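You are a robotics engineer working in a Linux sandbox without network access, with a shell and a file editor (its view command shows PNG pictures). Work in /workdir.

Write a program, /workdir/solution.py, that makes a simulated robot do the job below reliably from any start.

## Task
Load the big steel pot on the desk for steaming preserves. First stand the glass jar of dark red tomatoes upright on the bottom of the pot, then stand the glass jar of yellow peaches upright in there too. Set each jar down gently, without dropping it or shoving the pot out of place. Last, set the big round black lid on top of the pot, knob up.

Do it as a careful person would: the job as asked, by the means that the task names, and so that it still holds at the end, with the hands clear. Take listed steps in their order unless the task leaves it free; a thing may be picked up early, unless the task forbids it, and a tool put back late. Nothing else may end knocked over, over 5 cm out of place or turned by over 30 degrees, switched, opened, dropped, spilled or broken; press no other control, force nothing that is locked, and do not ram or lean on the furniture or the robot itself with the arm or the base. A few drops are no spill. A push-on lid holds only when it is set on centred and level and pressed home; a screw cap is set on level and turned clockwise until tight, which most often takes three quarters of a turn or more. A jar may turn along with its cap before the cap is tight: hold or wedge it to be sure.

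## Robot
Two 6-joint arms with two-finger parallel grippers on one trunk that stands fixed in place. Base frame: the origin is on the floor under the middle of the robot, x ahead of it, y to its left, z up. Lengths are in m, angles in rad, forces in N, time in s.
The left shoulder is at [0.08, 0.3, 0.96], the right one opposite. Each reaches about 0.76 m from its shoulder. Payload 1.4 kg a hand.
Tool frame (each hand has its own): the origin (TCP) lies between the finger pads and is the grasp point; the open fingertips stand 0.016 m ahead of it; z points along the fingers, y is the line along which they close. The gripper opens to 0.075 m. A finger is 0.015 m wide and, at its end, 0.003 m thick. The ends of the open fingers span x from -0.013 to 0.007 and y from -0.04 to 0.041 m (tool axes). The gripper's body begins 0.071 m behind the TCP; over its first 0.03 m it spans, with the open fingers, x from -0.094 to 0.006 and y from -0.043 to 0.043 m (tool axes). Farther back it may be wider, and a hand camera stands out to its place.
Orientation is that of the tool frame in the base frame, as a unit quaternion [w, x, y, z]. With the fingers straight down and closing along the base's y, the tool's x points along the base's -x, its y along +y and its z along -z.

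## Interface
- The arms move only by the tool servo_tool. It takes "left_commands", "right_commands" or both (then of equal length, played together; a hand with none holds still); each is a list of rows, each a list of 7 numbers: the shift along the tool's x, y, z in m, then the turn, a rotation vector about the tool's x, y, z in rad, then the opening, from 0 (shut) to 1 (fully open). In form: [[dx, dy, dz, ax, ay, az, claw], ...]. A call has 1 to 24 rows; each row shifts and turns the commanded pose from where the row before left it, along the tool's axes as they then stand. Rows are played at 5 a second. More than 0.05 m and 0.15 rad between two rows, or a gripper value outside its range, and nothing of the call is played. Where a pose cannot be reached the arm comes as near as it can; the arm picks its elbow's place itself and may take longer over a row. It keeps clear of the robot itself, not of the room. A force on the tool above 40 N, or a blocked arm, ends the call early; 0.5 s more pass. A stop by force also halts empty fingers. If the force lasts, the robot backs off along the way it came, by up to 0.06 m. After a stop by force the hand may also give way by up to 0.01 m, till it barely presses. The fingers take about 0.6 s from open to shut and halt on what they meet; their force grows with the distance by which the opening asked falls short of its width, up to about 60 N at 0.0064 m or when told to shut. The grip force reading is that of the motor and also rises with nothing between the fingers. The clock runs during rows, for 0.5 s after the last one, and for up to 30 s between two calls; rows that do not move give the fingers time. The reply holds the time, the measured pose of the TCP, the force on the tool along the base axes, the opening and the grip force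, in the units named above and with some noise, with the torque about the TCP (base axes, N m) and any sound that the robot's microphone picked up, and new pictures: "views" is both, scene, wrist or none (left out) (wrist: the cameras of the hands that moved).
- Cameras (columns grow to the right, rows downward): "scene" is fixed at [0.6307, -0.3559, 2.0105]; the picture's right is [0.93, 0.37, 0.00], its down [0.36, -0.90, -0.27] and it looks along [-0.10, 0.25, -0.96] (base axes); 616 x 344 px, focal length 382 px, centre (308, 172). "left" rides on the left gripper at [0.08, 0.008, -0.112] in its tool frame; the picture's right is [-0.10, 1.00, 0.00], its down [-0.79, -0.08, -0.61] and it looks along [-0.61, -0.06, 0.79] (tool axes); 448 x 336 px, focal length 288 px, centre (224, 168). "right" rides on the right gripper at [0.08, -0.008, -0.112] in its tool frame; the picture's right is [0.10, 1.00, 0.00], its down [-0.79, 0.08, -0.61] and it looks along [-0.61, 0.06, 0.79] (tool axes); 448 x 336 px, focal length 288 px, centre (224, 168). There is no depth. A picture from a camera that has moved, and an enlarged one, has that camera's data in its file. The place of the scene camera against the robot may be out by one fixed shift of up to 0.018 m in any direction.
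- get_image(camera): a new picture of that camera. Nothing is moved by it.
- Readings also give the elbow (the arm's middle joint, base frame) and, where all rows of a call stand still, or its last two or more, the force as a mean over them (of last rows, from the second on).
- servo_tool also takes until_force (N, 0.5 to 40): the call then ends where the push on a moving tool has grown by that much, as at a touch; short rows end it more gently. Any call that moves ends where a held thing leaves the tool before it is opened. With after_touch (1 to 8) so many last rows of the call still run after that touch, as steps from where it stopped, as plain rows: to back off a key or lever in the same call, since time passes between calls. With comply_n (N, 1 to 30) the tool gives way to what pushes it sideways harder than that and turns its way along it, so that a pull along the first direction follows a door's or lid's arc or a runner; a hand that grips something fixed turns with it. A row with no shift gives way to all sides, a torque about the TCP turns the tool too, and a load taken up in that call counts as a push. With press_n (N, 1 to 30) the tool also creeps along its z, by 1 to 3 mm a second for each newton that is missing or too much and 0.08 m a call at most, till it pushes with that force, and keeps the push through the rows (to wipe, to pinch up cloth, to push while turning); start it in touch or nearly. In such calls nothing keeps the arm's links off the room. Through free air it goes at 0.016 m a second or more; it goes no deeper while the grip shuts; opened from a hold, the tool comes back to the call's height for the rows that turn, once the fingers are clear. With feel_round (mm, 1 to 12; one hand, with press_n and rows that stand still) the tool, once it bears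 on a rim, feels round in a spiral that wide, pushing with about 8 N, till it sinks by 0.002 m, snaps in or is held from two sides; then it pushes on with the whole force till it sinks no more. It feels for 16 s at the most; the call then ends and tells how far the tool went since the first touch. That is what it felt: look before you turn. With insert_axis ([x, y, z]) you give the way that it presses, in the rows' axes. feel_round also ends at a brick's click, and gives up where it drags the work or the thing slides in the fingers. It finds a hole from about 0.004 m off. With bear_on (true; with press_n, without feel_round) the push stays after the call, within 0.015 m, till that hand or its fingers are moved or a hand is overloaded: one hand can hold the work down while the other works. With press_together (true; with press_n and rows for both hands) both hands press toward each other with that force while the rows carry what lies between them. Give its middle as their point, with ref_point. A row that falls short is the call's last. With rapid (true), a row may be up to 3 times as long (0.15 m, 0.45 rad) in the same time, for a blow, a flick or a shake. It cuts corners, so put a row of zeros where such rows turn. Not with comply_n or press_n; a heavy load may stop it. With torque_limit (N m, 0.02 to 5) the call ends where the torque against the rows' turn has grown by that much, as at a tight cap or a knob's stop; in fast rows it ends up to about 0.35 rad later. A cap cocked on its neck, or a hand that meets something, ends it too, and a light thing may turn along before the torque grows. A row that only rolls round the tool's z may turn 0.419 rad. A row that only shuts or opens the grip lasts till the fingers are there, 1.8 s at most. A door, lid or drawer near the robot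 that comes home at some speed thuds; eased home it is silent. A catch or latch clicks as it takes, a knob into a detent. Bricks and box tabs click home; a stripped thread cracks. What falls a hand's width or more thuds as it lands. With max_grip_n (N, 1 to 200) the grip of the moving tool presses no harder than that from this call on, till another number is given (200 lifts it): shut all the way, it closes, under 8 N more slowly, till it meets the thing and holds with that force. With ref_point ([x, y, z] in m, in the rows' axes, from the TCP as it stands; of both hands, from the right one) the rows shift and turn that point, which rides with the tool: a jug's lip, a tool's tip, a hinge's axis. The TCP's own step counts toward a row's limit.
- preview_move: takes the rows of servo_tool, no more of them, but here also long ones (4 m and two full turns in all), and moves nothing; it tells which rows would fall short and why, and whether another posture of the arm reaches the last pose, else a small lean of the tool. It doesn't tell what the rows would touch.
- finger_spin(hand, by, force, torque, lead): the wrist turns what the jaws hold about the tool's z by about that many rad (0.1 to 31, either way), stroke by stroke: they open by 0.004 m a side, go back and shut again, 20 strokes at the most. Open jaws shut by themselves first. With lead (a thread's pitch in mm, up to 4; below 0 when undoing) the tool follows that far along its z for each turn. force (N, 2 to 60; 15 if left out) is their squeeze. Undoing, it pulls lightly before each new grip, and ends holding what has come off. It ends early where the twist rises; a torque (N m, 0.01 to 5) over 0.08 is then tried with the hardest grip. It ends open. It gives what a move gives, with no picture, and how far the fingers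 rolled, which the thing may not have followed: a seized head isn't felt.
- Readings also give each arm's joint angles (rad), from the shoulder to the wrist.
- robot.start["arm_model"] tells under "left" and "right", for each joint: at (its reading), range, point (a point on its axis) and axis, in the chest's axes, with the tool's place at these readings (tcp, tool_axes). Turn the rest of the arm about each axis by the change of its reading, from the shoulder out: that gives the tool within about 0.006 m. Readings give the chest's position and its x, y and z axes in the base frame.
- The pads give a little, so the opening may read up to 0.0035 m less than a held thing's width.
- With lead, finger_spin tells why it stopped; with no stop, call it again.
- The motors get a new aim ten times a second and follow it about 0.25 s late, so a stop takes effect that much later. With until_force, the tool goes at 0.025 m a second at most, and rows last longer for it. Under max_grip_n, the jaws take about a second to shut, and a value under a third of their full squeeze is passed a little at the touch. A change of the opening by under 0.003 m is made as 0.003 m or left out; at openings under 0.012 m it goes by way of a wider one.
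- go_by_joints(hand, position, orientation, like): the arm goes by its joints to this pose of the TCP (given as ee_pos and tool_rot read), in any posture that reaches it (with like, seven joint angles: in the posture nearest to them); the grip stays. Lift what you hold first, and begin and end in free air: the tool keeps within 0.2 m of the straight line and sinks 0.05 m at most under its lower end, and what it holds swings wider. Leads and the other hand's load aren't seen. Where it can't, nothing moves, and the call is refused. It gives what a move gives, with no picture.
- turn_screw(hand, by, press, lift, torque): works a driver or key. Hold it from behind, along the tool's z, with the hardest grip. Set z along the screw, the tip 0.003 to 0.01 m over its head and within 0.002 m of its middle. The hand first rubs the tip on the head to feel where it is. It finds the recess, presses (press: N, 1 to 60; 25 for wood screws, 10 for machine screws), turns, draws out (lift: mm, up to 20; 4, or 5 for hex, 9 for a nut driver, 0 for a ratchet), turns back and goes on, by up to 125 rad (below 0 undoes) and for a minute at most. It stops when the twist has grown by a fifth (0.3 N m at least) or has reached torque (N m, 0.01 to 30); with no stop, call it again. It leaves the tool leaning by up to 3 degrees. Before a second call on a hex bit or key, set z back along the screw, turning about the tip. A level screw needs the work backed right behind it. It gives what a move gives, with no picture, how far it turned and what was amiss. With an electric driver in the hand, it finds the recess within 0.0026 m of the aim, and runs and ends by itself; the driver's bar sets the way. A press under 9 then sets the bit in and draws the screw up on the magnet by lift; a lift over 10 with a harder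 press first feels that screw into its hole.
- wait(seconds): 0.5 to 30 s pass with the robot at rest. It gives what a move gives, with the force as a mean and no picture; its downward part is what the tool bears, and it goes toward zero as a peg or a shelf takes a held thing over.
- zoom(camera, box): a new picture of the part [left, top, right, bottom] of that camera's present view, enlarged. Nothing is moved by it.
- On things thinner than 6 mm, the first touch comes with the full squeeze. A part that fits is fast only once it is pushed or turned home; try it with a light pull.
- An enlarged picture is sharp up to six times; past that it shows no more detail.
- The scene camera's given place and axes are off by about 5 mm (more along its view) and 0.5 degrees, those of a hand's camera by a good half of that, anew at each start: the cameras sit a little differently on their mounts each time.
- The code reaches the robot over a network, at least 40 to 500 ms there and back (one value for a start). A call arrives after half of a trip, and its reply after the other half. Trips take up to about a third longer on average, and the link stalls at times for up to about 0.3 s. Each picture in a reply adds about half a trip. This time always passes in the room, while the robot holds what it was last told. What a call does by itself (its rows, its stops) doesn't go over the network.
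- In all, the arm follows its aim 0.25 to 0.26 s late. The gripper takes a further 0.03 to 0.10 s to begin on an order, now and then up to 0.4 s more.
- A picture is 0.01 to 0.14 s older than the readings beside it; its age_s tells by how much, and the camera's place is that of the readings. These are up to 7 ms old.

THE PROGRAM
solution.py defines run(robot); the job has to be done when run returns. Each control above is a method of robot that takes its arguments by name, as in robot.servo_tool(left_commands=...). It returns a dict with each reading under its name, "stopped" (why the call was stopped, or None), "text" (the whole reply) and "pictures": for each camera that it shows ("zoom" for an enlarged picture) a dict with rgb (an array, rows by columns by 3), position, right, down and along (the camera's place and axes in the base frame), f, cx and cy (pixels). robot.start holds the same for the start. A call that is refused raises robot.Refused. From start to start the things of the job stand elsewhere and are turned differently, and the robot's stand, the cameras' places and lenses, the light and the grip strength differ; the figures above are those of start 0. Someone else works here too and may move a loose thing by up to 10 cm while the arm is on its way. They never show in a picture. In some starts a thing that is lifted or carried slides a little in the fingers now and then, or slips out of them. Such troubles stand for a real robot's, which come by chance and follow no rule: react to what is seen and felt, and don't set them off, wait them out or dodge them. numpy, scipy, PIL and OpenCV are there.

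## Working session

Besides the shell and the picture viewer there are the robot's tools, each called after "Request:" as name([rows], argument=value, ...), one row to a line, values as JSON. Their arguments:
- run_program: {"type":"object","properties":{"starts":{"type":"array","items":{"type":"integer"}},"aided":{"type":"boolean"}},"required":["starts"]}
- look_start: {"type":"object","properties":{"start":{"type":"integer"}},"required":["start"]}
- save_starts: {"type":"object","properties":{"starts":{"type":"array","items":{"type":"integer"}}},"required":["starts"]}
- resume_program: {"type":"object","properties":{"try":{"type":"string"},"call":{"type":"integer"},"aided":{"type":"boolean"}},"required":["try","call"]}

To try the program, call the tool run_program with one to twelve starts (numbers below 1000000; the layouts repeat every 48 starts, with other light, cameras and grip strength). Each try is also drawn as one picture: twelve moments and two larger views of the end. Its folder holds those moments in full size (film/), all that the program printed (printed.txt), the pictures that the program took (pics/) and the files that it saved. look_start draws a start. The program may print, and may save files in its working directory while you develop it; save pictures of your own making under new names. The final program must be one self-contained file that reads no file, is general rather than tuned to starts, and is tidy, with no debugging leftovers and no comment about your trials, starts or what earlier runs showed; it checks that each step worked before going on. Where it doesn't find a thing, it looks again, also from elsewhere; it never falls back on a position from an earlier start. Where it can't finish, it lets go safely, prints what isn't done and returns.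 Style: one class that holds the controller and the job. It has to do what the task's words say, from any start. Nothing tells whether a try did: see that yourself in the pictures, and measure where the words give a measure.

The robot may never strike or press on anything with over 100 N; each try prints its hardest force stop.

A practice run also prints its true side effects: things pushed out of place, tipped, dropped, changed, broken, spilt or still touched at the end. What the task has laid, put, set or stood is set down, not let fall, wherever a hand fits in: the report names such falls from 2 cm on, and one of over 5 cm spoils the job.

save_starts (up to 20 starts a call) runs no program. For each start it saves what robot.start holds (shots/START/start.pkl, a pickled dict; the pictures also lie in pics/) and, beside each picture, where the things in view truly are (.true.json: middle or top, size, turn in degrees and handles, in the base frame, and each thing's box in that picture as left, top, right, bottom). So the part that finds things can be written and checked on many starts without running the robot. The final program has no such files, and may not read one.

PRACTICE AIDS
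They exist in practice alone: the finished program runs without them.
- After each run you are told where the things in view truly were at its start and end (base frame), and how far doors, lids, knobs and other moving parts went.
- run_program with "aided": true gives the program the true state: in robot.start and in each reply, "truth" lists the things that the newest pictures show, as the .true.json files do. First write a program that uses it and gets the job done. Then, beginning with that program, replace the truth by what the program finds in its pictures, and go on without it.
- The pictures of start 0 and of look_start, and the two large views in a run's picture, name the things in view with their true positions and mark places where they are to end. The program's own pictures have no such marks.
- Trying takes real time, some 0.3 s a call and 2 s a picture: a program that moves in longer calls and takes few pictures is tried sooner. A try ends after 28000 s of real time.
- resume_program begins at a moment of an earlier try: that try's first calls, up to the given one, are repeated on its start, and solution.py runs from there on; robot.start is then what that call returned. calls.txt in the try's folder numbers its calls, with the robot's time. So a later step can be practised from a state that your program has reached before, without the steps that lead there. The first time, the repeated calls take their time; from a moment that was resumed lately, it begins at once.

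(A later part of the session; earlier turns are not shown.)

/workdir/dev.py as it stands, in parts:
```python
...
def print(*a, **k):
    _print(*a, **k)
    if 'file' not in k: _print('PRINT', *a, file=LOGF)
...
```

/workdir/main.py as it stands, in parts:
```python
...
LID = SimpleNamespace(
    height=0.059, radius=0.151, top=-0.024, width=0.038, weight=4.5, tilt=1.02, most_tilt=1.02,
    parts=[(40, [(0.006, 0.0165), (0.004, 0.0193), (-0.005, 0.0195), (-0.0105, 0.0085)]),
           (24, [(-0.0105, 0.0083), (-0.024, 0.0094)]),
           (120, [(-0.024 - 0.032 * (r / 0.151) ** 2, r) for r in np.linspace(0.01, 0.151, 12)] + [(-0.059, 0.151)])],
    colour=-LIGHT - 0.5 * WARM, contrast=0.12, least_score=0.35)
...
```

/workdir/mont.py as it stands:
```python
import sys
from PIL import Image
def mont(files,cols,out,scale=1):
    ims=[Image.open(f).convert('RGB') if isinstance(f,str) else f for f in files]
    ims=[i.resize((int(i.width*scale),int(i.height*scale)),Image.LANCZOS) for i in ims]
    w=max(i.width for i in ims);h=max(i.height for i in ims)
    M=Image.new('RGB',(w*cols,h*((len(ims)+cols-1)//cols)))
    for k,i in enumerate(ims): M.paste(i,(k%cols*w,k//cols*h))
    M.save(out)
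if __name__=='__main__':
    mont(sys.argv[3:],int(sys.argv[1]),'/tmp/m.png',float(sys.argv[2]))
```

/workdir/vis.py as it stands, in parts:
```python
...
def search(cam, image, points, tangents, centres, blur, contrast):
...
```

```bash
cd /workdir && sed -n 620,900p main.py; cat dev.py; cat pc.py; cat sl.sh
```

```text
    def hand_view(self, hand):
        """A picture from the open hand, with the camera's place corrected by where the fingertips show."""
        cam = self.picture(hand)
        point, axes = self.tool(hand)

        def fingers(centre, lean=None):
            return np.concatenate([spread_along(cam, centre, edge @ axes.T, 24)
                                   for edge in (FINGER_EDGE[::-1], FINGER_EDGE * [1, -1, 1])], 1)

        seen, support = fit(cam, channel(cam, FINGERS.colour), FINGERS.contrast, fingers, point, 0.006, 0.003)
        if support > 0.93 * self.mount[hand][0]:
            self.mount[hand] = (max(support, self.mount[hand][0]), (seen - point) @ axes)
        return dict(cam, position=cam["position"] - axes @ self.mount[hand][1])

    def look_for(self, name, see):
        """Look with the scene camera, again with the arms elsewhere, and then round with the hands."""
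        if see(self.picture("scene")):
            return
        for hand, bearings in SWEEP_BEARINGS.items():
            try:
                for bearing in bearings:
                    self.park(hand, bearing, tilt=0.4)
                    if see(self.picture("scene")):
                        return
                for bearing in bearings[::-1]:
                    self.park(hand, bearing, tilt=0.4)
                    cam = self.hand_view(hand)
                    if see(dict(cam, position=cam["position"] - self.shift)):
                        return
            finally:
                self.park(hand)
        raise RuntimeError(f"{name} is nowhere to be seen")

    def image_of(self, cam, thing):
        """The picture in the colour in which this thing stands out."""
        image = channel(cam, thing.colour)
        if thing is JAR and cam["fixed"]:
            light = channel(cam, LIGHT)
            return image + 0.4 * np.maximum(light - np.float32(np.percentile(light, 70)), 0)
        if thing is JAR:
            return np.minimum(image, np.float32(np.percentile(image, 35) + 0.2))
        return image

    def sight(self, cam, thing, guess, across, along, image=None):
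        """The thing's place near the guess, and the share of its outline that shows there."""
        parts = thing.parts[-1:] if cam["fixed"] else thing.parts
        image = self.image_of(cam, thing) if image is None else image
        point, support = fit(cam, image, thing.contrast, lambda *state: outline(cam, parts, *state),
                             guess, across, along, 1e-4 if cam["fixed"] else 0.03)
        if cam["fixed"]:
            ray = point - cam["position"]
            point = point + ray * (guess[2] - point[2]) / ray[2]
        return point, support

    def scan(self, cam, thing, height, allowed, image=None):
        """Places at this height in the arms' reach where the thing's outline shows, best first, with scores."""
        step = 0.003 if thing is JAR else 0.005
        places = grid(np.array([0.57, -0.15, height]), [0.32, 0.66, 0 if cam["fixed"] else 0.02], [step, step, 0.01])
        pixels = project(cam, places)
        places = places[allowed(places) & (pixels > 0).all(1) & (pixels < cam["rgb"].shape[1::-1]).all(1)]
        if not len(places):
            return []
        middle = places.mean(0)
        blur = max(0.8, 0.6 * step * cam["f"] / np.linalg.norm(middle - cam["position"]))
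        image = self.image_of(cam, thing) if image is None else image
        shape = outline(cam, [(40, thing.parts[-1][1])], middle)
        scores = edge_scores(cam, image, thing.contrast, shape, places, blur)
        found = []
        for _ in range(3):
            place = places[scores.argmax()]
            found.append((np.r_[place[:2], height], scores.max()))
            scores[apart(places, place) < 0.06] = -1
        return found

    def enlarged(self, thing, place):
        """An enlarged scene picture of the thing at this place."""
        cam = self.robot.start["pictures"]["scene"]
        pixels = project(cam, place + 1.25 * thing.radius * level(np.linspace(0, 2 * np.pi, 24)))
        size = cam["rgb"].shape[1::-1]
        box = np.r_[np.clip(pixels.min(0) - 8, 0, size), np.clip(pixels.max(0) + 8, 0, size)]
        return dict(self.robot.zoom(camera="scene", box=[int(edge) for edge in box])["pictures"]["zoom"], fixed=True)

    def closer_look(self, thing, place, cam=None):
        """The thing's place from an enlarged scene picture, or None if it does not show there."""
        point, support = self.sight(cam or self.enlarged(thing, place), thing, place, 0.025, 0.03)
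        return point if support > 0.3 else None

    def see_pot(self, cam, lid=None):
        """Update the pot's place if its rim shows, leaving out what a lid over it covers."""
        image = self.image_of(cam, POT)
        if lid is not None:
            edge = lid - LID.height * UP + (LID.radius + 0.012) * level(np.linspace(0, 2 * np.pi, 48))
            cv2.fillConvexPoly(image, project(cam, edge).round().astype(np.int32), np.nan)
        near = lambda places: apart(places, self.pot) < 0.14 if self.pot is not None else places[:, 1] < 0.3
        place, score = (self.scan(cam, POT, RIM, near, image) or [(None, 0)])[0]
        if score < POT.least_score:
            return False
        if self.pot is None or apart(place, self.pot) > 0.008:
            exact = None
            if cam["fixed"] and lid is None:
                cam = self.enlarged(POT, place)
                exact = self.closer_look(POT, place, cam)
            self.pot = place if exact is None else exact
            self.see_handles(cam)
        return True

    def see_handles(self, cam):
        """Update the directions in which the pot's handles stand out: all round if they do not show clearly."""
        image = self.image_of(cam, POT)
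        bearings = np.linspace(0, 2 * np.pi, 120, endpoint=False)
        bars = self.pot + POT.handle_height * UP + np.linspace(-0.04, 0.04, 13)[:, None, None] * level(bearings + np.pi / 2)
        inner, bar, outer = (sample(image, project(cam, bars + (POT.handle_reach + step) * level(bearings)))
                             for step in (-0.011, 0, 0.011))
        scores = np.tile(np.nan_to_num(np.minimum(2 * bar - inner - outer, 0.3)).mean(0).reshape(2, -1).sum(0), 2)
        self.handles = bearings[(scores == scores.max())] if scores.max() > 0.12 else bearings[::10]

    def pot_moved(self, lid=None):
        before = self.pot
        self.see_pot(self.picture("scene"), lid)
        return apart(self.pot, before) > 0.008

    def see_jars(self, cam, besides):
        """Update the places of the jars on the desk. True if one shows besides the given ones."""
        free = lambda places: (apart(places, self.pot) > 0.18) & (apart(places, BASE["right"]) < 0.78)
        self.jars = [place for place, score in self.scan(cam, JAR, DESK + JAR.height, free) if score > JAR.least_score]
        return any(all(apart(jar, other) > 0.04 for other in besides) for jar in self.jars)

    def see_new_jar_in_pot(self, cam):
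        """Note the place of one more jar if its cap shows level and at full height in the pot."""
        def free(places):
            inside = apart(places, self.pot) < POT.radius - JAR.radius + 0.005
            return np.all([inside] + [apart(places, self.pot + other) > 0.06 for other in self.loaded], 0)

        for place, score in self.scan(cam, JAR, DESK + POT.floor + JAR.height, free)[:1]:
            if score > JAR.least_score:
                self.loaded.append(place - self.pot)
                return True
        return False

    def see_lid(self, cam):
        """Update the lid's place if it shows on the desk or, once it may have been moved, on the pot."""
        beside = lambda places: (apart(places, self.pot) > 0.2) & (np.abs(places[:, 0] - 0.6) < 0.2)
        found = [place for place, score in self.scan(cam, LID, DESK + LID.height, beside) if score > LID.least_score]
        if not found and self.lid is not None:
            # Against the dark pot its outline is faint, but its face is much smoother than the pot's inside.
            roughness = np.hypot(*np.gradient(cv2.GaussianBlur(channel(cam, LIGHT), (0, 0), 1.0)))
            face = grid(-0.045 * UP, [0.135, 0.135, 0], 0.005)
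            face = face[apart(face, UP) < 0.135]
            above = lambda places: apart(places, self.pot) < 0.15
            found = [place for place, score in self.scan(cam, LID, RIM + LID.height, above) if score > 0.2
                     and np.percentile(np.nan_to_num(sample(roughness, project(cam, place + face))), 90) < 0.07]
        if found:
            exact = self.closer_look(LID, found[0]) if cam["fixed"] else None
            self.lid = found[0] if exact is None else exact
        return bool(found)

    def has_moved(self, thing, place):
        """Whether the scene camera shows the thing at a new place near this one."""
        nearby = lambda places: apart(places, place) < 0.075
        return any(score > thing.least_score and apart(found, place) > 0.012
                   for found, score in self.scan(self.picture("scene"), thing, place[2], nearby)[:1])

    def contents(self, jar):
        """What the jar before the hand holds, told by the hue under its cap."""
        toward = level(bearing_of(jar.cam["position"] - jar.grasp[:3]))
        axes = np.array([toward, np.cross(UP, toward), UP])
        body = grid(jar.grasp[:3] + [0.033, 0, -0.075] @ axes, [0, 0.024, 0.04], 0.003, axes)
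        gold, warm = (np.nan_to_num(sample(image, project(jar.cam, body)) - np.percentile(image, 35))
                      for image in (channel(jar.cam, GOLD), channel(jar.cam, WARM)))
        if not warm.any():
            raise RuntimeError("the jar's contents do not show")
        self.hue = gold @ warm / (warm @ warm)
        return "tomatoes" if self.hue < 0.02 else "peaches"

    # ------------------------------------------------------------ moving

    def tool(self, hand):
        w, x, y, z = self.reading[f"{hand}_tool_rot"]
        return np.array(self.reading[f"{hand}_ee_pos"]), Rotation.from_quat([x, y, z, w]).as_matrix()

    def pose(self, hand):
        point, axes = self.tool(hand)
        heading = bearing_of(np.cross(axes[:, 1], UP))
        return pose_at(point, heading, np.arctan2(axes[:, 2] @ level(heading), -axes[2, 2]))

    def joints(self, hand):
        return inverse(hand, *self.tool(hand), stretch=1.0)

    def lag(self, hand):
        """How far the hand stands above its aim."""
        return self.pose(hand)[2] - self.aim[hand][2]

    def load(self, hand):
        return self.held.weight if self.held and self.held.hand == hand else 0.0

    def move(self, hand, *poses, pace=0.035, weight=None):
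        """Go through the poses at up to `pace` metres a row, changing the borne weight to `weight`."""
        for pose in poses:
            start, borne = self.aim[hand], self.load(hand)
            change = 0.0 if weight is None else weight - borne
            way = between(hand, start, pose, np.linspace(0, 1, 9))
            length = np.linalg.norm(np.diff(way[:, :3], axis=0), axis=1).sum()
            rows = 1.5 * max(length / pace, np.linalg.norm(pose[3:] - start[3:]) / 0.11, abs(change))
            if len(poses) > 1 and rows < 0.05:
                continue
            legs = int(rows // 22) + 1
            for leg, end in enumerate(between(hand, start, pose, np.arange(1, legs + 1) / legs), 1):
                self.glide(hand, end, int(rows / legs) + 2, borne + change * leg / legs)

    def glide(self, hand, pose, count, weight):
        """One smooth leg. The commands lead the wanted joints by what load and friction will hold back."""
        shares = np.linspace(0, 1, count + 1)
        shares = shares ** 2 * (3 - 2 * shares)
        path = posture(hand, between(hand, self.aim[hand], pose, shares))
        now = self.joints(hand)
        path += np.outer(1 - shares, now - path[0])
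        weights = self.load(hand) + (weight - self.load(hand)) * shares
        lifts = weights[:, None] * forward(hand, path).levers / STIFFNESS
        drag = self.command[hand] - now - lifts[0]
        if not self.held:
            drag = np.clip(drag, -1.5 * FRICTION, 1.5 * FRICTION)
            self.command[hand] = now + drag
        commands = []
        for step, joints, lift in zip(np.diff(path, axis=0), path[1:], lifts[1:]):
            drag = np.clip(drag + np.clip(4 * step, -0.012, 0.012), -FRICTION, FRICTION)
            commands.append(joints + lift + drag)
        self.play(hand, commands)
        self.aim[hand] = pose
        if self.held and self.held.hand == hand:
            self.held.weight = weight
        if np.linalg.norm(self.pose(hand)[:3] - reached(hand, pose)[:3]) > 0.03:
            self.aim[hand] = self.pose(hand)
            raise RuntimeError("the arm is held up")

    def grip(self, hand, opening):
        self.opening[hand] = opening
        self.play(hand, [self.command[hand]])

    def play(self, hand, commands):
        """Send joint commands as rows of tool steps, and check that they ran with the load still held."""
        frames = forward(hand, np.array([self.command[hand], *commands]))
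        axes = frames.axes[:-1]
        shifts = np.einsum("kij,ki->kj", axes, np.diff(frames.point, axis=0))
        turns = Rotation.from_matrix(np.swapaxes(axes, 1, 2) @ frames.axes[1:]).as_rotvec()
        rows = np.c_[shifts, turns, np.full(len(axes), self.opening[hand])]
        self.reading = self.robot.servo_tool(**{f"{hand}_commands": rows.tolist()})
        self.command[hand] = commands[-1]
        trouble = self.reading["stopped"]
        if self.held and self.held.hand == hand:
            if self.reading[f"{hand}_gripper_width"] < self.held.thing.width - 0.012:
                self.held, trouble = None, "the load slipped out of the fingers"
        if trouble:
            joints = self.joints(hand)
            self.command[hand] = joints + self.load(hand) * forward(hand, joints).levers / STIFFNESS
            self.aim[hand] = self.pose(hand)
            raise RuntimeError(trouble)


def run(robot):
    PotLoader(robot).run()


# ======================= dev hooks =======================
import sys, pickle, functools, traceback, time
np.set_printoptions(suppress=True, linewidth=200, precision=1)
LOGF = open('log.txt', 'w', buffering=1)
def L(*a): print(*a, file=LOGF)
REC = []; MOVES = []
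def mm(v): return np.round(np.asarray(v, float) * 1e3, 1)
class Spy:
    def __init__(s, r): s.r = r; s.start = r.start; s.Refused = r.Refused; s.truth = r.start.get('truth'); s.n = 0; s.last = r.start; s.known = {}; s.note(r.start)
    def note(s, o):
        if o.get('truth'):
            s.truth = o['truth']
            cur = [(t['name'], tuple(t['centre']), t.get('tilt')) for t in o['truth'] if t['name'] in ('preserving jar', 'stock pot lid', 'steel stock pot')]
            new = [c for c in cur if c not in s.known]
            for c in new: s.known[c] = 1
            if new: L('      TRUE', s.n, '; '.join(f'{n.split()[-1]} {c} {t}' for n, c, t in new))
    def __getattr__(s, k):
        def f(**a):
            s.n += 1; o = getattr(s.r, k)(**a); s.note(o)
            if k == 'servo_tool':
                s.last = o
                if o['stopped'] or 'sound' in o['text'].lower() or 'heard' in o['text'].lower(): L('      TEXT', s.n, o['text'][:600].replace('\n', ' | '))
            return o
        return f
def hook(name, show):
    old = getattr(PotLoader, name)
    def new(self, *a, **k):
        try: r = old(self, *a, **k)
        except Exception as e:
            L(f'  !! {name}', repr(e)[:200]); raise
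        L(f'[{self.robot.n} t{self.reading["time"]:.0f}] {name}', *show(self, r, *a, **k)); return r
    setattr(PotLoader, name, new)
def nm(t): return 'JAR' if t is JAR else 'LID' if t is LID else 'POT'
def show_glide(s, r, hand, pose, count, weight):
    j = s.joints(hand); lift = weight * forward(hand, j).levers / STIFFNESS; want = posture(hand, pose)
    MOVES.append((hand, j, s.command[hand].copy(), want, weight, s.robot.n))
    return hand[0], np.round(pose[:3] * 1e3).astype(int), np.degrees(pose[3:]).round().astype(int), f'n{count} W{weight:.1f} miss', mm(s.pose(hand)[:3] - reached(hand, pose)[:3]), 'dq', mm(j - s.command[hand] + lift).round().astype(int), 'ff', mm(want - s.command[hand] + lift).round().astype(int), 'w', s.reading[hand + '_gripper_width']
hook('glide', show_glide)
hook('grip', lambda s, r, h, o: (h, o, s.reading[h + '_gripper_width'], s.reading[h + '_grip_force']))
hook('sight', lambda s, r, cam, t, g, *a, **k: (nm(t), 'fixed' if cam['fixed'] else 'hand', mm(r[0]), 'd', mm(r[0] - g), 'sup %.2f' % r[1]))
hook('scan', lambda s, r, cam, t, *a, **k: (nm(t), ' '.join('%s %.2f' % (mm(p).round().astype(int), c) for p, c in r)))
hook('hand_view', lambda s, r, h: (h, '%.2f' % s.mount[h][0], mm(s.mount[h][1])))
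hook('contents', lambda s, r, *a: (r, '%.3f' % getattr(s, 'hue', 9)))
hook('plan_grasp', lambda s, r, h, t, p: (h, nm(t), 'turn %.0f' % np.degrees(r[0][3] - bearing_of(r[0][:3] - BASE[h])), 'room', mm(r[1])))
hook('plan_spot', lambda s, r, h: (mm(r[:3] - s.pot - s.shift), 'pot', mm(s.pot), 'shift', mm(s.shift)))
hook('see_handles', lambda s, r, c: (np.degrees(s.handles).round(),))
hook('see_lid', lambda s, r, c: (r, None if s.lid is None else mm(s.lid - s.pot)))
hook('plan_lid', lambda s, r: (r,))
if hasattr(PotLoader, 'weigh'): hook('weigh', lambda s, r, h: ('%.2f' % getattr(s, 'weighed', s.held.weight),))
_print = print
def print(*a, **k):
    _print(*a, **k)
    if 'file' not in k: _print('PRINT', *a, file=LOGF)
def run(robot):
    try: PotLoader(Spy(robot)).run()
    except Exception: L(traceback.format_exc()); raise
    finally: pickle.dump(MOVES, open('moves.pkl', 'wb'))
import glob, json, os, re, numpy as np, cv2
def pics(run):
    """call number -> camera dict, for get_image/zoom calls"""
    calls=[l.split() for l in open(f'runs/{run}/calls.txt') if l[0].isdigit()]
    ns=[int(c[0]) for c in calls if c[-1] in('get_image','zoom')]
    fs=[f for f in sorted(glob.glob(f'runs/{run}/pics/*.png')) if not os.path.basename(f).startswith('000')]
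    return dict(zip(ns,fs))
def cam(f):
    j=json.load(open(f[:-3]+'json')); return j
def load(f):
    j=json.load(open(f[:-3]+'json')); c={k:(np.array(v) if isinstance(v,list) else v) for k,v in j.items()}
    c['rgb']=cv2.imread(f)[...,::-1].copy(); c['fixed']='scene' in f or 'zoom' in f; return c
def truths(run):
    """yield (call, line, state)"""
    st={'jars':[]}
    for l in open(f'runs/{run}/log.txt'):
        if 'TRUE' in l:
            for n,c in re.findall(r'(jar|lid|pot) \(([^)]*)\)',l):
                p=np.array(eval(c))
                if n=='jar':
                    if len(st['jars'])<2: st['jars']=st['jars']+[p]
                    else:
                        k=int(np.linalg.norm(st['jars'][1]-p)<np.linalg.norm(st['jars'][0]-p)); st['jars']=[p if i==k else q for i,q in enumerate(st['jars'])]
                else: st[n]=p
        elif l.startswith('['):
            yield int(l.split()[0][1:]),l,dict(st)
#!/bin/bash
# sl.sh run [from to] : compact log
sed 's/  */ /g; s/ ff \[[^]]*\]//' runs/$1/log.txt | cut -c1-${W:-170} | sed -n "${2:-1},${3:-9999}p"
```

```bash
cd /workdir && ls runs | tail -14; head -5 runs/015_start23/calls.txt; grep -n -E "^(11[5-9]|12[0-9]) " runs/015_start23/calls.txt | cut -c1-120; ls runs/015_start23/pics | head -60
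```

```text
014_start4
014_start7
015_start11
015_start14
015_start15
015_start16
015_start17
015_start2
015_start22
015_start23
015_start24
015_start25
015_start5
015_start8
1 1.9 s servo_tool
2 5.0 s servo_tool
3 7.6 s servo_tool
4 11.8 s servo_tool
5 14.8 s servo_tool
115:115 247.1 s servo_tool
116:116 252.2 s servo_tool
117:117 255.6 s servo_tool
118:118 256.1 s get_image
119:119 261.8 s servo_tool
120:120 266.8 s servo_tool
121:121 271.8 s servo_tool
122:122 272.4 s get_image
123:123 273.1 s zoom
124:124 273.9 s get_image
125:125 279.0 s servo_tool
126:126 283.9 s servo_tool
127:127 287.3 s servo_tool
128:128 287.8 s get_image
129:129 293.5 s servo_tool
000_left.json
000_left.png
000_right.json
000_right.png
000_scene.json
000_scene.png
009_scene.json
009_scene.png
010_zoom.json
010_zoom.png
011_scene.json
011_scene.png
015_right.json
015_right.png
016_scene.json
016_scene.png
018_right.json
018_right.png
030_scene.json
030_scene.png
034_scene.json
034_scene.png
055_scene.json
055_scene.png
056_scene.json
056_scene.png
057_scene.json
057_scene.png
061_right.json
061_right.png
062_scene.json
062_scene.png
064_right.json
064_right.png
066_right.json
066_right.png
078_scene.json
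078_scene.png
080_scene.json
080_scene.png
100_scene.json
100_scene.png
101_scene.json
101_scene.png
102_zoom.json
102_zoom.png
103_scene.json
103_scene.png
106_left.json
106_left.png
107_scene.json
107_scene.png
109_left.json
109_left.png
137_scene.json
137_scene.png
138_zoom.json
138_zoom.png
139_scene.json
139_scene.png
```

```bash
cd /workdir && ./sl.sh 015_start23 | grep -v glide | sed -n 40,120p
```

```text
[47 t104] sight JAR hand [ 669.1 -502.8 906.7] d [ 5.7 -1.1 3.9] sup 0.68
[48 t104] scan JAR [ 675 -501 880] 0.26 [ 687 -561 880] 0.10 [ 633 -447 880] 0.04
[48 t104] contents peaches 0.132
[50 t109] hand_view right 0.96 [-2. -0.6 -0.1]
[50 t109] sight JAR hand [ 668.6 -505.2 901.9] d [-0.5 -2.4 -4.8] sup 0.48
[52 t111] hand_view right 0.96 [-2. -0.6 -0.1]
[52 t111] sight JAR hand [ 668.4 -505.8 902.3] d [-0.2 -0.5 0.3] sup 0.57
[55 t118] grip right 0.0 0.0677 54.0
 TRUE 57 jar (0.66, -0.494, 0.826) 1
 TRUE 58 jar (0.66, -0.494, 0.841) 2
 TRUE 59 jar (0.666, -0.497, 0.853) 1
[59 t126] weigh 8.73
 TRUE 60 jar (0.583, -0.476, 1.078) 1
 TRUE 61 jar (0.584, -0.476, 1.078) 1
[61 t131] scan POT [ 590 -205 975] 0.65 [ 680 -205 975] 0.15 [ 695 -290 975] 0.11
[61 t131] plan_spot [ 45. -57.8 -91. ] pot [ 591.2 -201.4 975. ] shift [-3.6 -4.8 22.3]
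 TRUE 62 jar (0.519, -0.287, 1.094) 3
[63 t137] scan POT [ 590 -205 975] 0.50 [ 490 -235 975] 0.13 [ 630 -265 975] 0.12
 TRUE 64 jar (0.628, -0.264, 0.862) 4
 TRUE 65 jar (0.625, -0.265, 0.857) 4
 TRUE 66 jar (0.629, -0.263, 0.852) 3
 TRUE 67 jar (0.627, -0.264, 0.846) 4
 TRUE 68 jar (0.63, -0.263, 0.839) 3
 TRUE 69 jar (0.626, -0.264, 0.83) 4
 TRUE 70 jar (0.628, -0.263, 0.826) 4
 TRUE 71 jar (0.633, -0.262, 0.825) 3
 TRUE 72 jar (0.636, -0.26, 0.825) 3
 TRUE 73 jar (0.637, -0.259, 0.826) 4
 TRUE 74 jar (0.635, -0.26, 0.824) 0
[74 t162] grip right 1.0 0.0751 0.1
[79 t174] scan JAR [ 648 -270 884] 0.50 [ 669 -132 884] 0.17 [ 552 -207 884] 0.07
[80 t174] scan LID [645 175 814] 0.77 [650 110 814] 0.14 [610 60 814] 0.10
[81 t174] sight LID fixed [646.7 177.4 814. ] d [1.7 2.4 0. ] sup 0.98
[81 t174] see_lid True [ 55.5 378.8 -161. ]
[82 t174] scan POT [ 590 -205 975] 0.62 [ 655 -100 975] 0.13 [ 675 -205 975] 0.10
[82 t174] plan_grasp left LID turn 0 room 154.2
[82 t174] plan_grasp right LID turn 0 room -1000.0
[82 t174] plan_lid ('left', array([0.6, 0.2, 0.8]))
[82 t174] plan_grasp left LID turn 0 room 154.2
[85 t185] hand_view left 0.88 [-2. -1. 3.2]
[85 t185] sight LID hand [632.8 188.8 800.4] d [-10.3 16.3 -35.9] sup 0.82
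[86 t185] scan LID [645 175 814] 0.68 [650 105 814] 0.15 [705 180 814] 0.09
[88 t190] hand_view left 0.97 [-2.2 -0.6 3.1]
[88 t190] sight LID hand [632.4 187.2 802.1] d [-0.4 -1.6 1.8] sup 0.59
 TRUE 90 lid (0.628, 0.187, 0.787) 0
[90 t194] grip left 0.0 0.0391 54.2
 TRUE 91 lid (0.627, 0.188, 0.787) 0
 TRUE 92 lid (0.62, 0.189, 0.792) 2
 TRUE 93 lid (0.621, 0.189, 0.813) 2
 TRUE 94 lid (0.627, 0.188, 0.824) 0
[94 t202] weigh 5.77
 TRUE 96 lid (0.534, 0.173, 0.823) 0
 TRUE 97 lid (0.537, 0.172, 0.826) 2
 TRUE 98 lid (0.535, 0.173, 0.814) 1
 TRUE 99 lid (0.534, 0.172, 0.809) 1
 TRUE 100 lid (0.536, 0.172, 0.801) 1
 TRUE 101 lid (0.535, 0.172, 0.794) 1
 TRUE 102 lid (0.535, 0.172, 0.788) 0
 TRUE 103 lid (0.539, 0.171, 0.787) 0
 TRUE 104 lid (0.543, 0.17, 0.787) 0
 TRUE 105 lid (0.545, 0.17, 0.787) 0
[107 t227] grip left 1.0 0.0751 0.1
[112 t240] scan LID [565 160 814] 0.75 [675 105 814] 0.13 [710 40 814] 0.10
[113 t240] sight LID fixed [563. 161.4 814. ] d [-2. 1.4 0. ] sup 0.98
[113 t240] see_lid True [ -28.2 362.8 -161. ]
[114 t240] scan POT [ 590 -205 975] 0.62 [ 650 -100 975] 0.12 [ 675 -175 975] 0.12
[114 t240] plan_grasp left LID turn 0 room 155.6
[114 t240] plan_grasp right LID turn 0 room 90.6
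[114 t240] plan_lid ('right', None)
[114 t240] plan_grasp right LID turn 0 room 90.6
 TRUE 117 lid (0.582, 0.117, 0.787) 0
[118 t256] hand_view right 0.96 [-2. -0.6 -0.1]
[118 t256] sight LID hand [580.6 146.8 842.4] d [ 32.1 -24.5 40.3] sup 0.27
PRINT Trouble: the thing is not where it was seen.
[122 t272] scan LID [600 110 814] 0.70 [640 60 814] 0.14 [660 140 814] 0.13
[123 t272] sight LID fixed [600.3 108.3 814. ] d [ 0.3 -1.7 0. ] sup 0.84
[123 t272] see_lid True [ 9.1 309.7 -161. ]
[124 t272] scan POT [ 590 -205 975] 0.52 [ 655 -105 975] 0.14 [ 670 -175 975] 0.11
[124 t272] plan_grasp left LID turn 0 room 100.8
[124 t272] plan_grasp right LID turn -3 room 42.5
[124 t272] plan_lid ('right', None)
```

```bash
cd /workdir && ls runs/015_start23/pics/*.png | xargs -n1 basename | tr '\n' ' '; echo; grep -E "get_image|zoom" runs/015_start23/calls.txt | awk '{printf "%s:%s ", $1,$NF}'; echo; ./sl.sh 015_start23 | grep -v glide | sed -n 120,160p
```

```text
000_left.png 000_right.png 000_scene.png 009_scene.png 010_zoom.png 011_scene.png 015_right.png 016_scene.png 018_right.png 030_scene.png 034_scene.png 055_scene.png 056_scene.png 057_scene.png 061_right.png 062_scene.png 064_right.png 066_right.png 078_scene.png 080_scene.png 100_scene.png 101_scene.png 102_zoom.png 103_scene.png 106_left.png 107_scene.png 109_left.png 137_scene.png 138_zoom.png 139_scene.png 144_right.png 149_scene.png 150_zoom.png 151_scene.png 155_right.png 160_scene.png 161_zoom.png 162_scene.png 166_right.png 171_scene.png 172_zoom.png 173_scene.png 177_right.png 182_scene.png 183_zoom.png 184_scene.png 188_right.png 193_scene.png 194_zoom.png 195_scene.png 199_right.png 
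7:get_image 8:zoom 9:get_image 12:get_image 13:get_image 15:get_image 24:get_image 27:get_image 42:get_image 43:get_image 44:get_image 47:get_image 48:get_image 50:get_image 52:get_image 61:get_image 63:get_image 79:get_image 80:get_image 81:zoom 82:get_image 85:get_image 86:get_image 88:get_image 112:get_image 113:zoom 114:get_image 118:get_image 122:get_image 123:zoom 124:get_image 128:get_image 132:get_image 133:zoom 134:get_image 138:get_image 142:get_image 143:zoom 144:get_image 148:get_image 152:get_image 153:zoom 154:get_image 158:get_image 162:get_image 163:zoom 164:get_image 168:get_image 
[124 t272] plan_lid ('right', None)
[124 t272] plan_grasp right LID turn -3 room 42.5
[128 t287] hand_view right 0.96 [-2. -0.6 -0.1]
[128 t287] sight LID hand [583.1 135.1 842. ] d [-2.8 16.9 39.9] sup 0.37
PRINT Trouble: the thing is not where it was seen.
[132 t303] scan LID [600 110 814] 0.70 [640 65 814] 0.14 [660 140 814] 0.13
[133 t303] sight LID fixed [600.3 108.3 814. ] d [ 0.3 -1.7 0. ] sup 0.85
[133 t303] see_lid True [ 9.1 309.7 -161. ]
[134 t303] scan POT [ 590 -205 975] 0.52 [ 655 -100 975] 0.14 [ 670 -175 975] 0.10
[134 t303] plan_grasp left LID turn 0 room 100.8
[134 t303] plan_grasp right LID turn -3 room 42.5
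[134 t303] plan_lid ('right', None)
[134 t303] plan_grasp right LID turn -3 room 42.5
[138 t319] hand_view right 0.96 [-2. -0.6 -0.1]
[138 t319] sight LID hand [585.4 138.1 841. ] d [-0.5 19.9 38.8] sup 0.35
PRINT Trouble: the thing is not where it was seen.
[142 t334] scan LID [600 110 814] 0.70 [660 105 814] 0.14 [535 -5 814] 0.11
[143 t334] sight LID fixed [600.3 108.3 814. ] d [ 0.3 -1.7 0. ] sup 0.85
[143 t334] see_lid True [ 9.1 309.7 -161. ]
[144 t334] scan POT [ 590 -205 975] 0.52 [ 655 -100 975] 0.14 [ 670 -175 975] 0.11
[144 t334] plan_grasp left LID turn 0 room 100.8
[144 t334] plan_grasp right LID turn -3 room 42.5
[144 t334] plan_lid ('right', None)
[144 t334] plan_grasp right LID turn -3 room 42.5
[148 t350] hand_view right 0.96 [-2. -0.6 -0.1]
[148 t350] sight LID hand [586.2 138.4 840.9] d [ 0.3 20.3 38.8] sup 0.38
PRINT Trouble: the thing is not where it was seen.
[152 t366] scan LID [600 110 814] 0.70 [640 60 814] 0.14 [655 140 814] 0.13
[153 t366] sight LID fixed [600.3 108.3 814. ] d [ 0.3 -1.7 0. ] sup 0.86
[153 t366] see_lid True [ 9.1 309.7 -161. ]
[154 t366] scan POT [ 590 -205 975] 0.52 [ 650 -105 975] 0.14 [ 670 -175 975] 0.10
[154 t366] plan_grasp left LID turn 0 room 100.8
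[154 t366] plan_grasp right LID turn -3 room 42.4
[154 t366] plan_lid ('right', None)
[154 t366] plan_grasp right LID turn -3 room 42.4
[158 t381] hand_view right 0.96 [-2. -0.6 -0.1]
[158 t381] sight LID hand [585.9 142.1 840.6] d [ 0. 23.9 38.5] sup 0.39
PRINT Trouble: the thing is not where it was seen.
[162 t397] scan LID [600 110 814] 0.70 [640 60 814] 0.14 [660 140 814] 0.13
[163 t397] sight LID fixed [600.3 108.3 814. ] d [ 0.3 -1.7 0. ] sup 0.85
[163 t397] see_lid True [ 9.1 309.7 -161. ]
```

```bash
cd /workdir && P=runs/015_start23/pics; python3 mont.py 2 1.0 $P/144_right.png $P/155_right.png $P/149_scene.png $P/106_left.png
```

```text
(no output)
```

View /tmp/m.png

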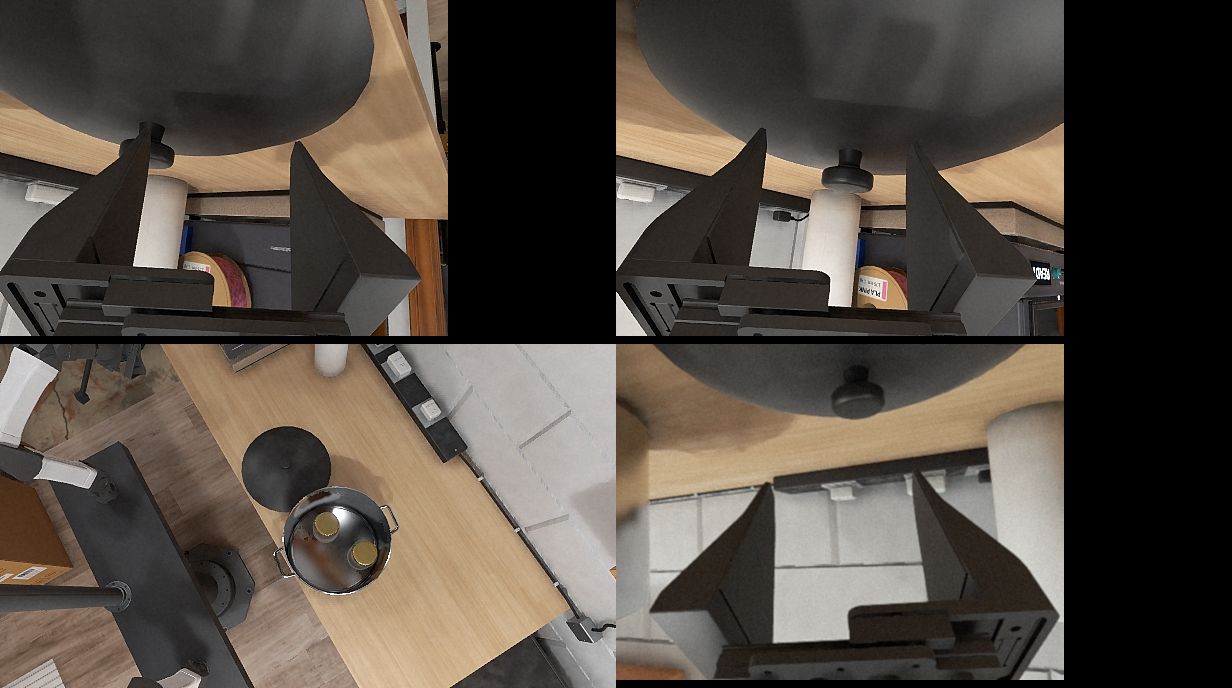

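```bash
cd /workdir && cat > /tmp/sh.py <<'E'
import glob,re,numpy as np
def vec(s): return np.array([float(x) for x in s.split()])
for f in sorted(glob.glob('runs/01[2-9]*/log.txt')):
    out=[];lid=None;last=None;hand=None
    for l in open(f):
        m=re.search(r'plan_spot.*shift \[([^\]]*)\]',l)
        if m: out.append('R-jar '+str(vec(m[1]).round().astype(int)))
        m=re.search(r'sight LID fixed \[([^\]]*)\]',l)
        if m: lid=vec(m[1])
        m=re.search(r'sight LID hand \[([^\]]*)\]',l)
        if m: last=vec(m[1])
        m=re.search(r'grip (\w+) 0.0 0.03',l)
        if m and last is not None: out.append(m[1][0].upper()+'-lid '+str((last-lid).round().astype(int)))
    print(f.split('/')[1],' '.join(out).replace('  ',' '))
E
python3 /tmp/sh.py
```

```text
012_start1 R-jar [ 1 8 12] R-jar [ 0 12 13] L-lid [-3 13 -6]
013_start0 
013_start24 R-jar [-13 -16 -4] R-jar [-10 -12  0]
013_start3 R-jar [15 7 0] R-jar [12 6 0] L-lid [16 2 -3] R-lid [ 30 -9 -36]
013_start32 
013_start5 R-jar [16 10 -5]
013_start9 R-jar [-4 1 12] R-jar [-1 0 12] L-lid [ 7  6 -20] R-lid [ 3 18 19]
014_start0 R-jar [12 14 -4] R-jar [13 14 -1] L-lid [10 11 4] R-lid [ 5 9 -1]
014_start12 R-jar [ 1  0 -11] R-jar [-1 4 -9] L-lid [ -4 -10  6] R-lid [ -4 -16 -7]
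014_start18 R-jar [ 4 -9 6] R-jar [10 -3 6] L-lid [ 3 -9 -5] R-lid [ 7 9 14]
014_start2 R-jar [11 20 1] R-jar [11 19 2] L-lid [ 4 17 12]
014_start21 R-jar [-14 13 -4] R-jar [-5 13 0] L-lid [-10  5  8] R-lid [-11  3 -3]
014_start32 R-jar [ 8 2 -4] R-jar [ 9 -1 1] L-lid [ 8 -10 -1] R-lid [ 3 -1 -35]
014_start4 R-jar [ -8 -14 17] R-jar [ -9 -12 17] L-lid [ 6 -19 13] R-lid [-3 1 19] R-lid [-5 0 21]
014_start7 R-jar [-3 0 4] R-jar [-4 -2 6] R-lid [-6 5 8]
015_start11 R-jar [ 6 -18 13] R-jar [ 13 -18 14] L-lid [ -3 -11  6]
015_start14 R-jar [10 10 6] R-jar [14 16 5] L-lid [8 8 9]
015_start15 R-jar [15 2 -3] R-jar [15 8 -6] R-lid [ 8 -5 2]
015_start16 R-jar [ 11 -10  9] R-jar [ 9 -12 12] R-lid [-2 -3 12]
015_start17 R-jar [10 4 -2] R-jar [14 4 1] L-lid [ 14  1 -12]
015_start2 R-jar [10 19 1] R-jar [11 20 2] L-lid [ 4 17 13] R-lid [ 8 20 3]
015_start22 R-jar [3 0 9] R-jar [ 2 4 13] L-lid [-3 -7 -3]
015_start23 R-jar [-9 -1 23] R-jar [-4 -5 22] L-lid [-14 10 -12]
015_start24 R-jar [-15 -16 -5] R-jar [-10 -12 -4] L-lid [-33 -35 -4]
015_start25 R-jar [-8 6 3] R-jar [-6 0 4] L-lid [-8 3 -7]
015_start5 R-jar [16 12 -6] R-jar [19 12 -2] L-lid [10 6 4] R-lid [17 0 -5]
015_start8 R-jar [-10  6  7] R-jar [-8 2 4] L-lid [-21  3 -2]
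```

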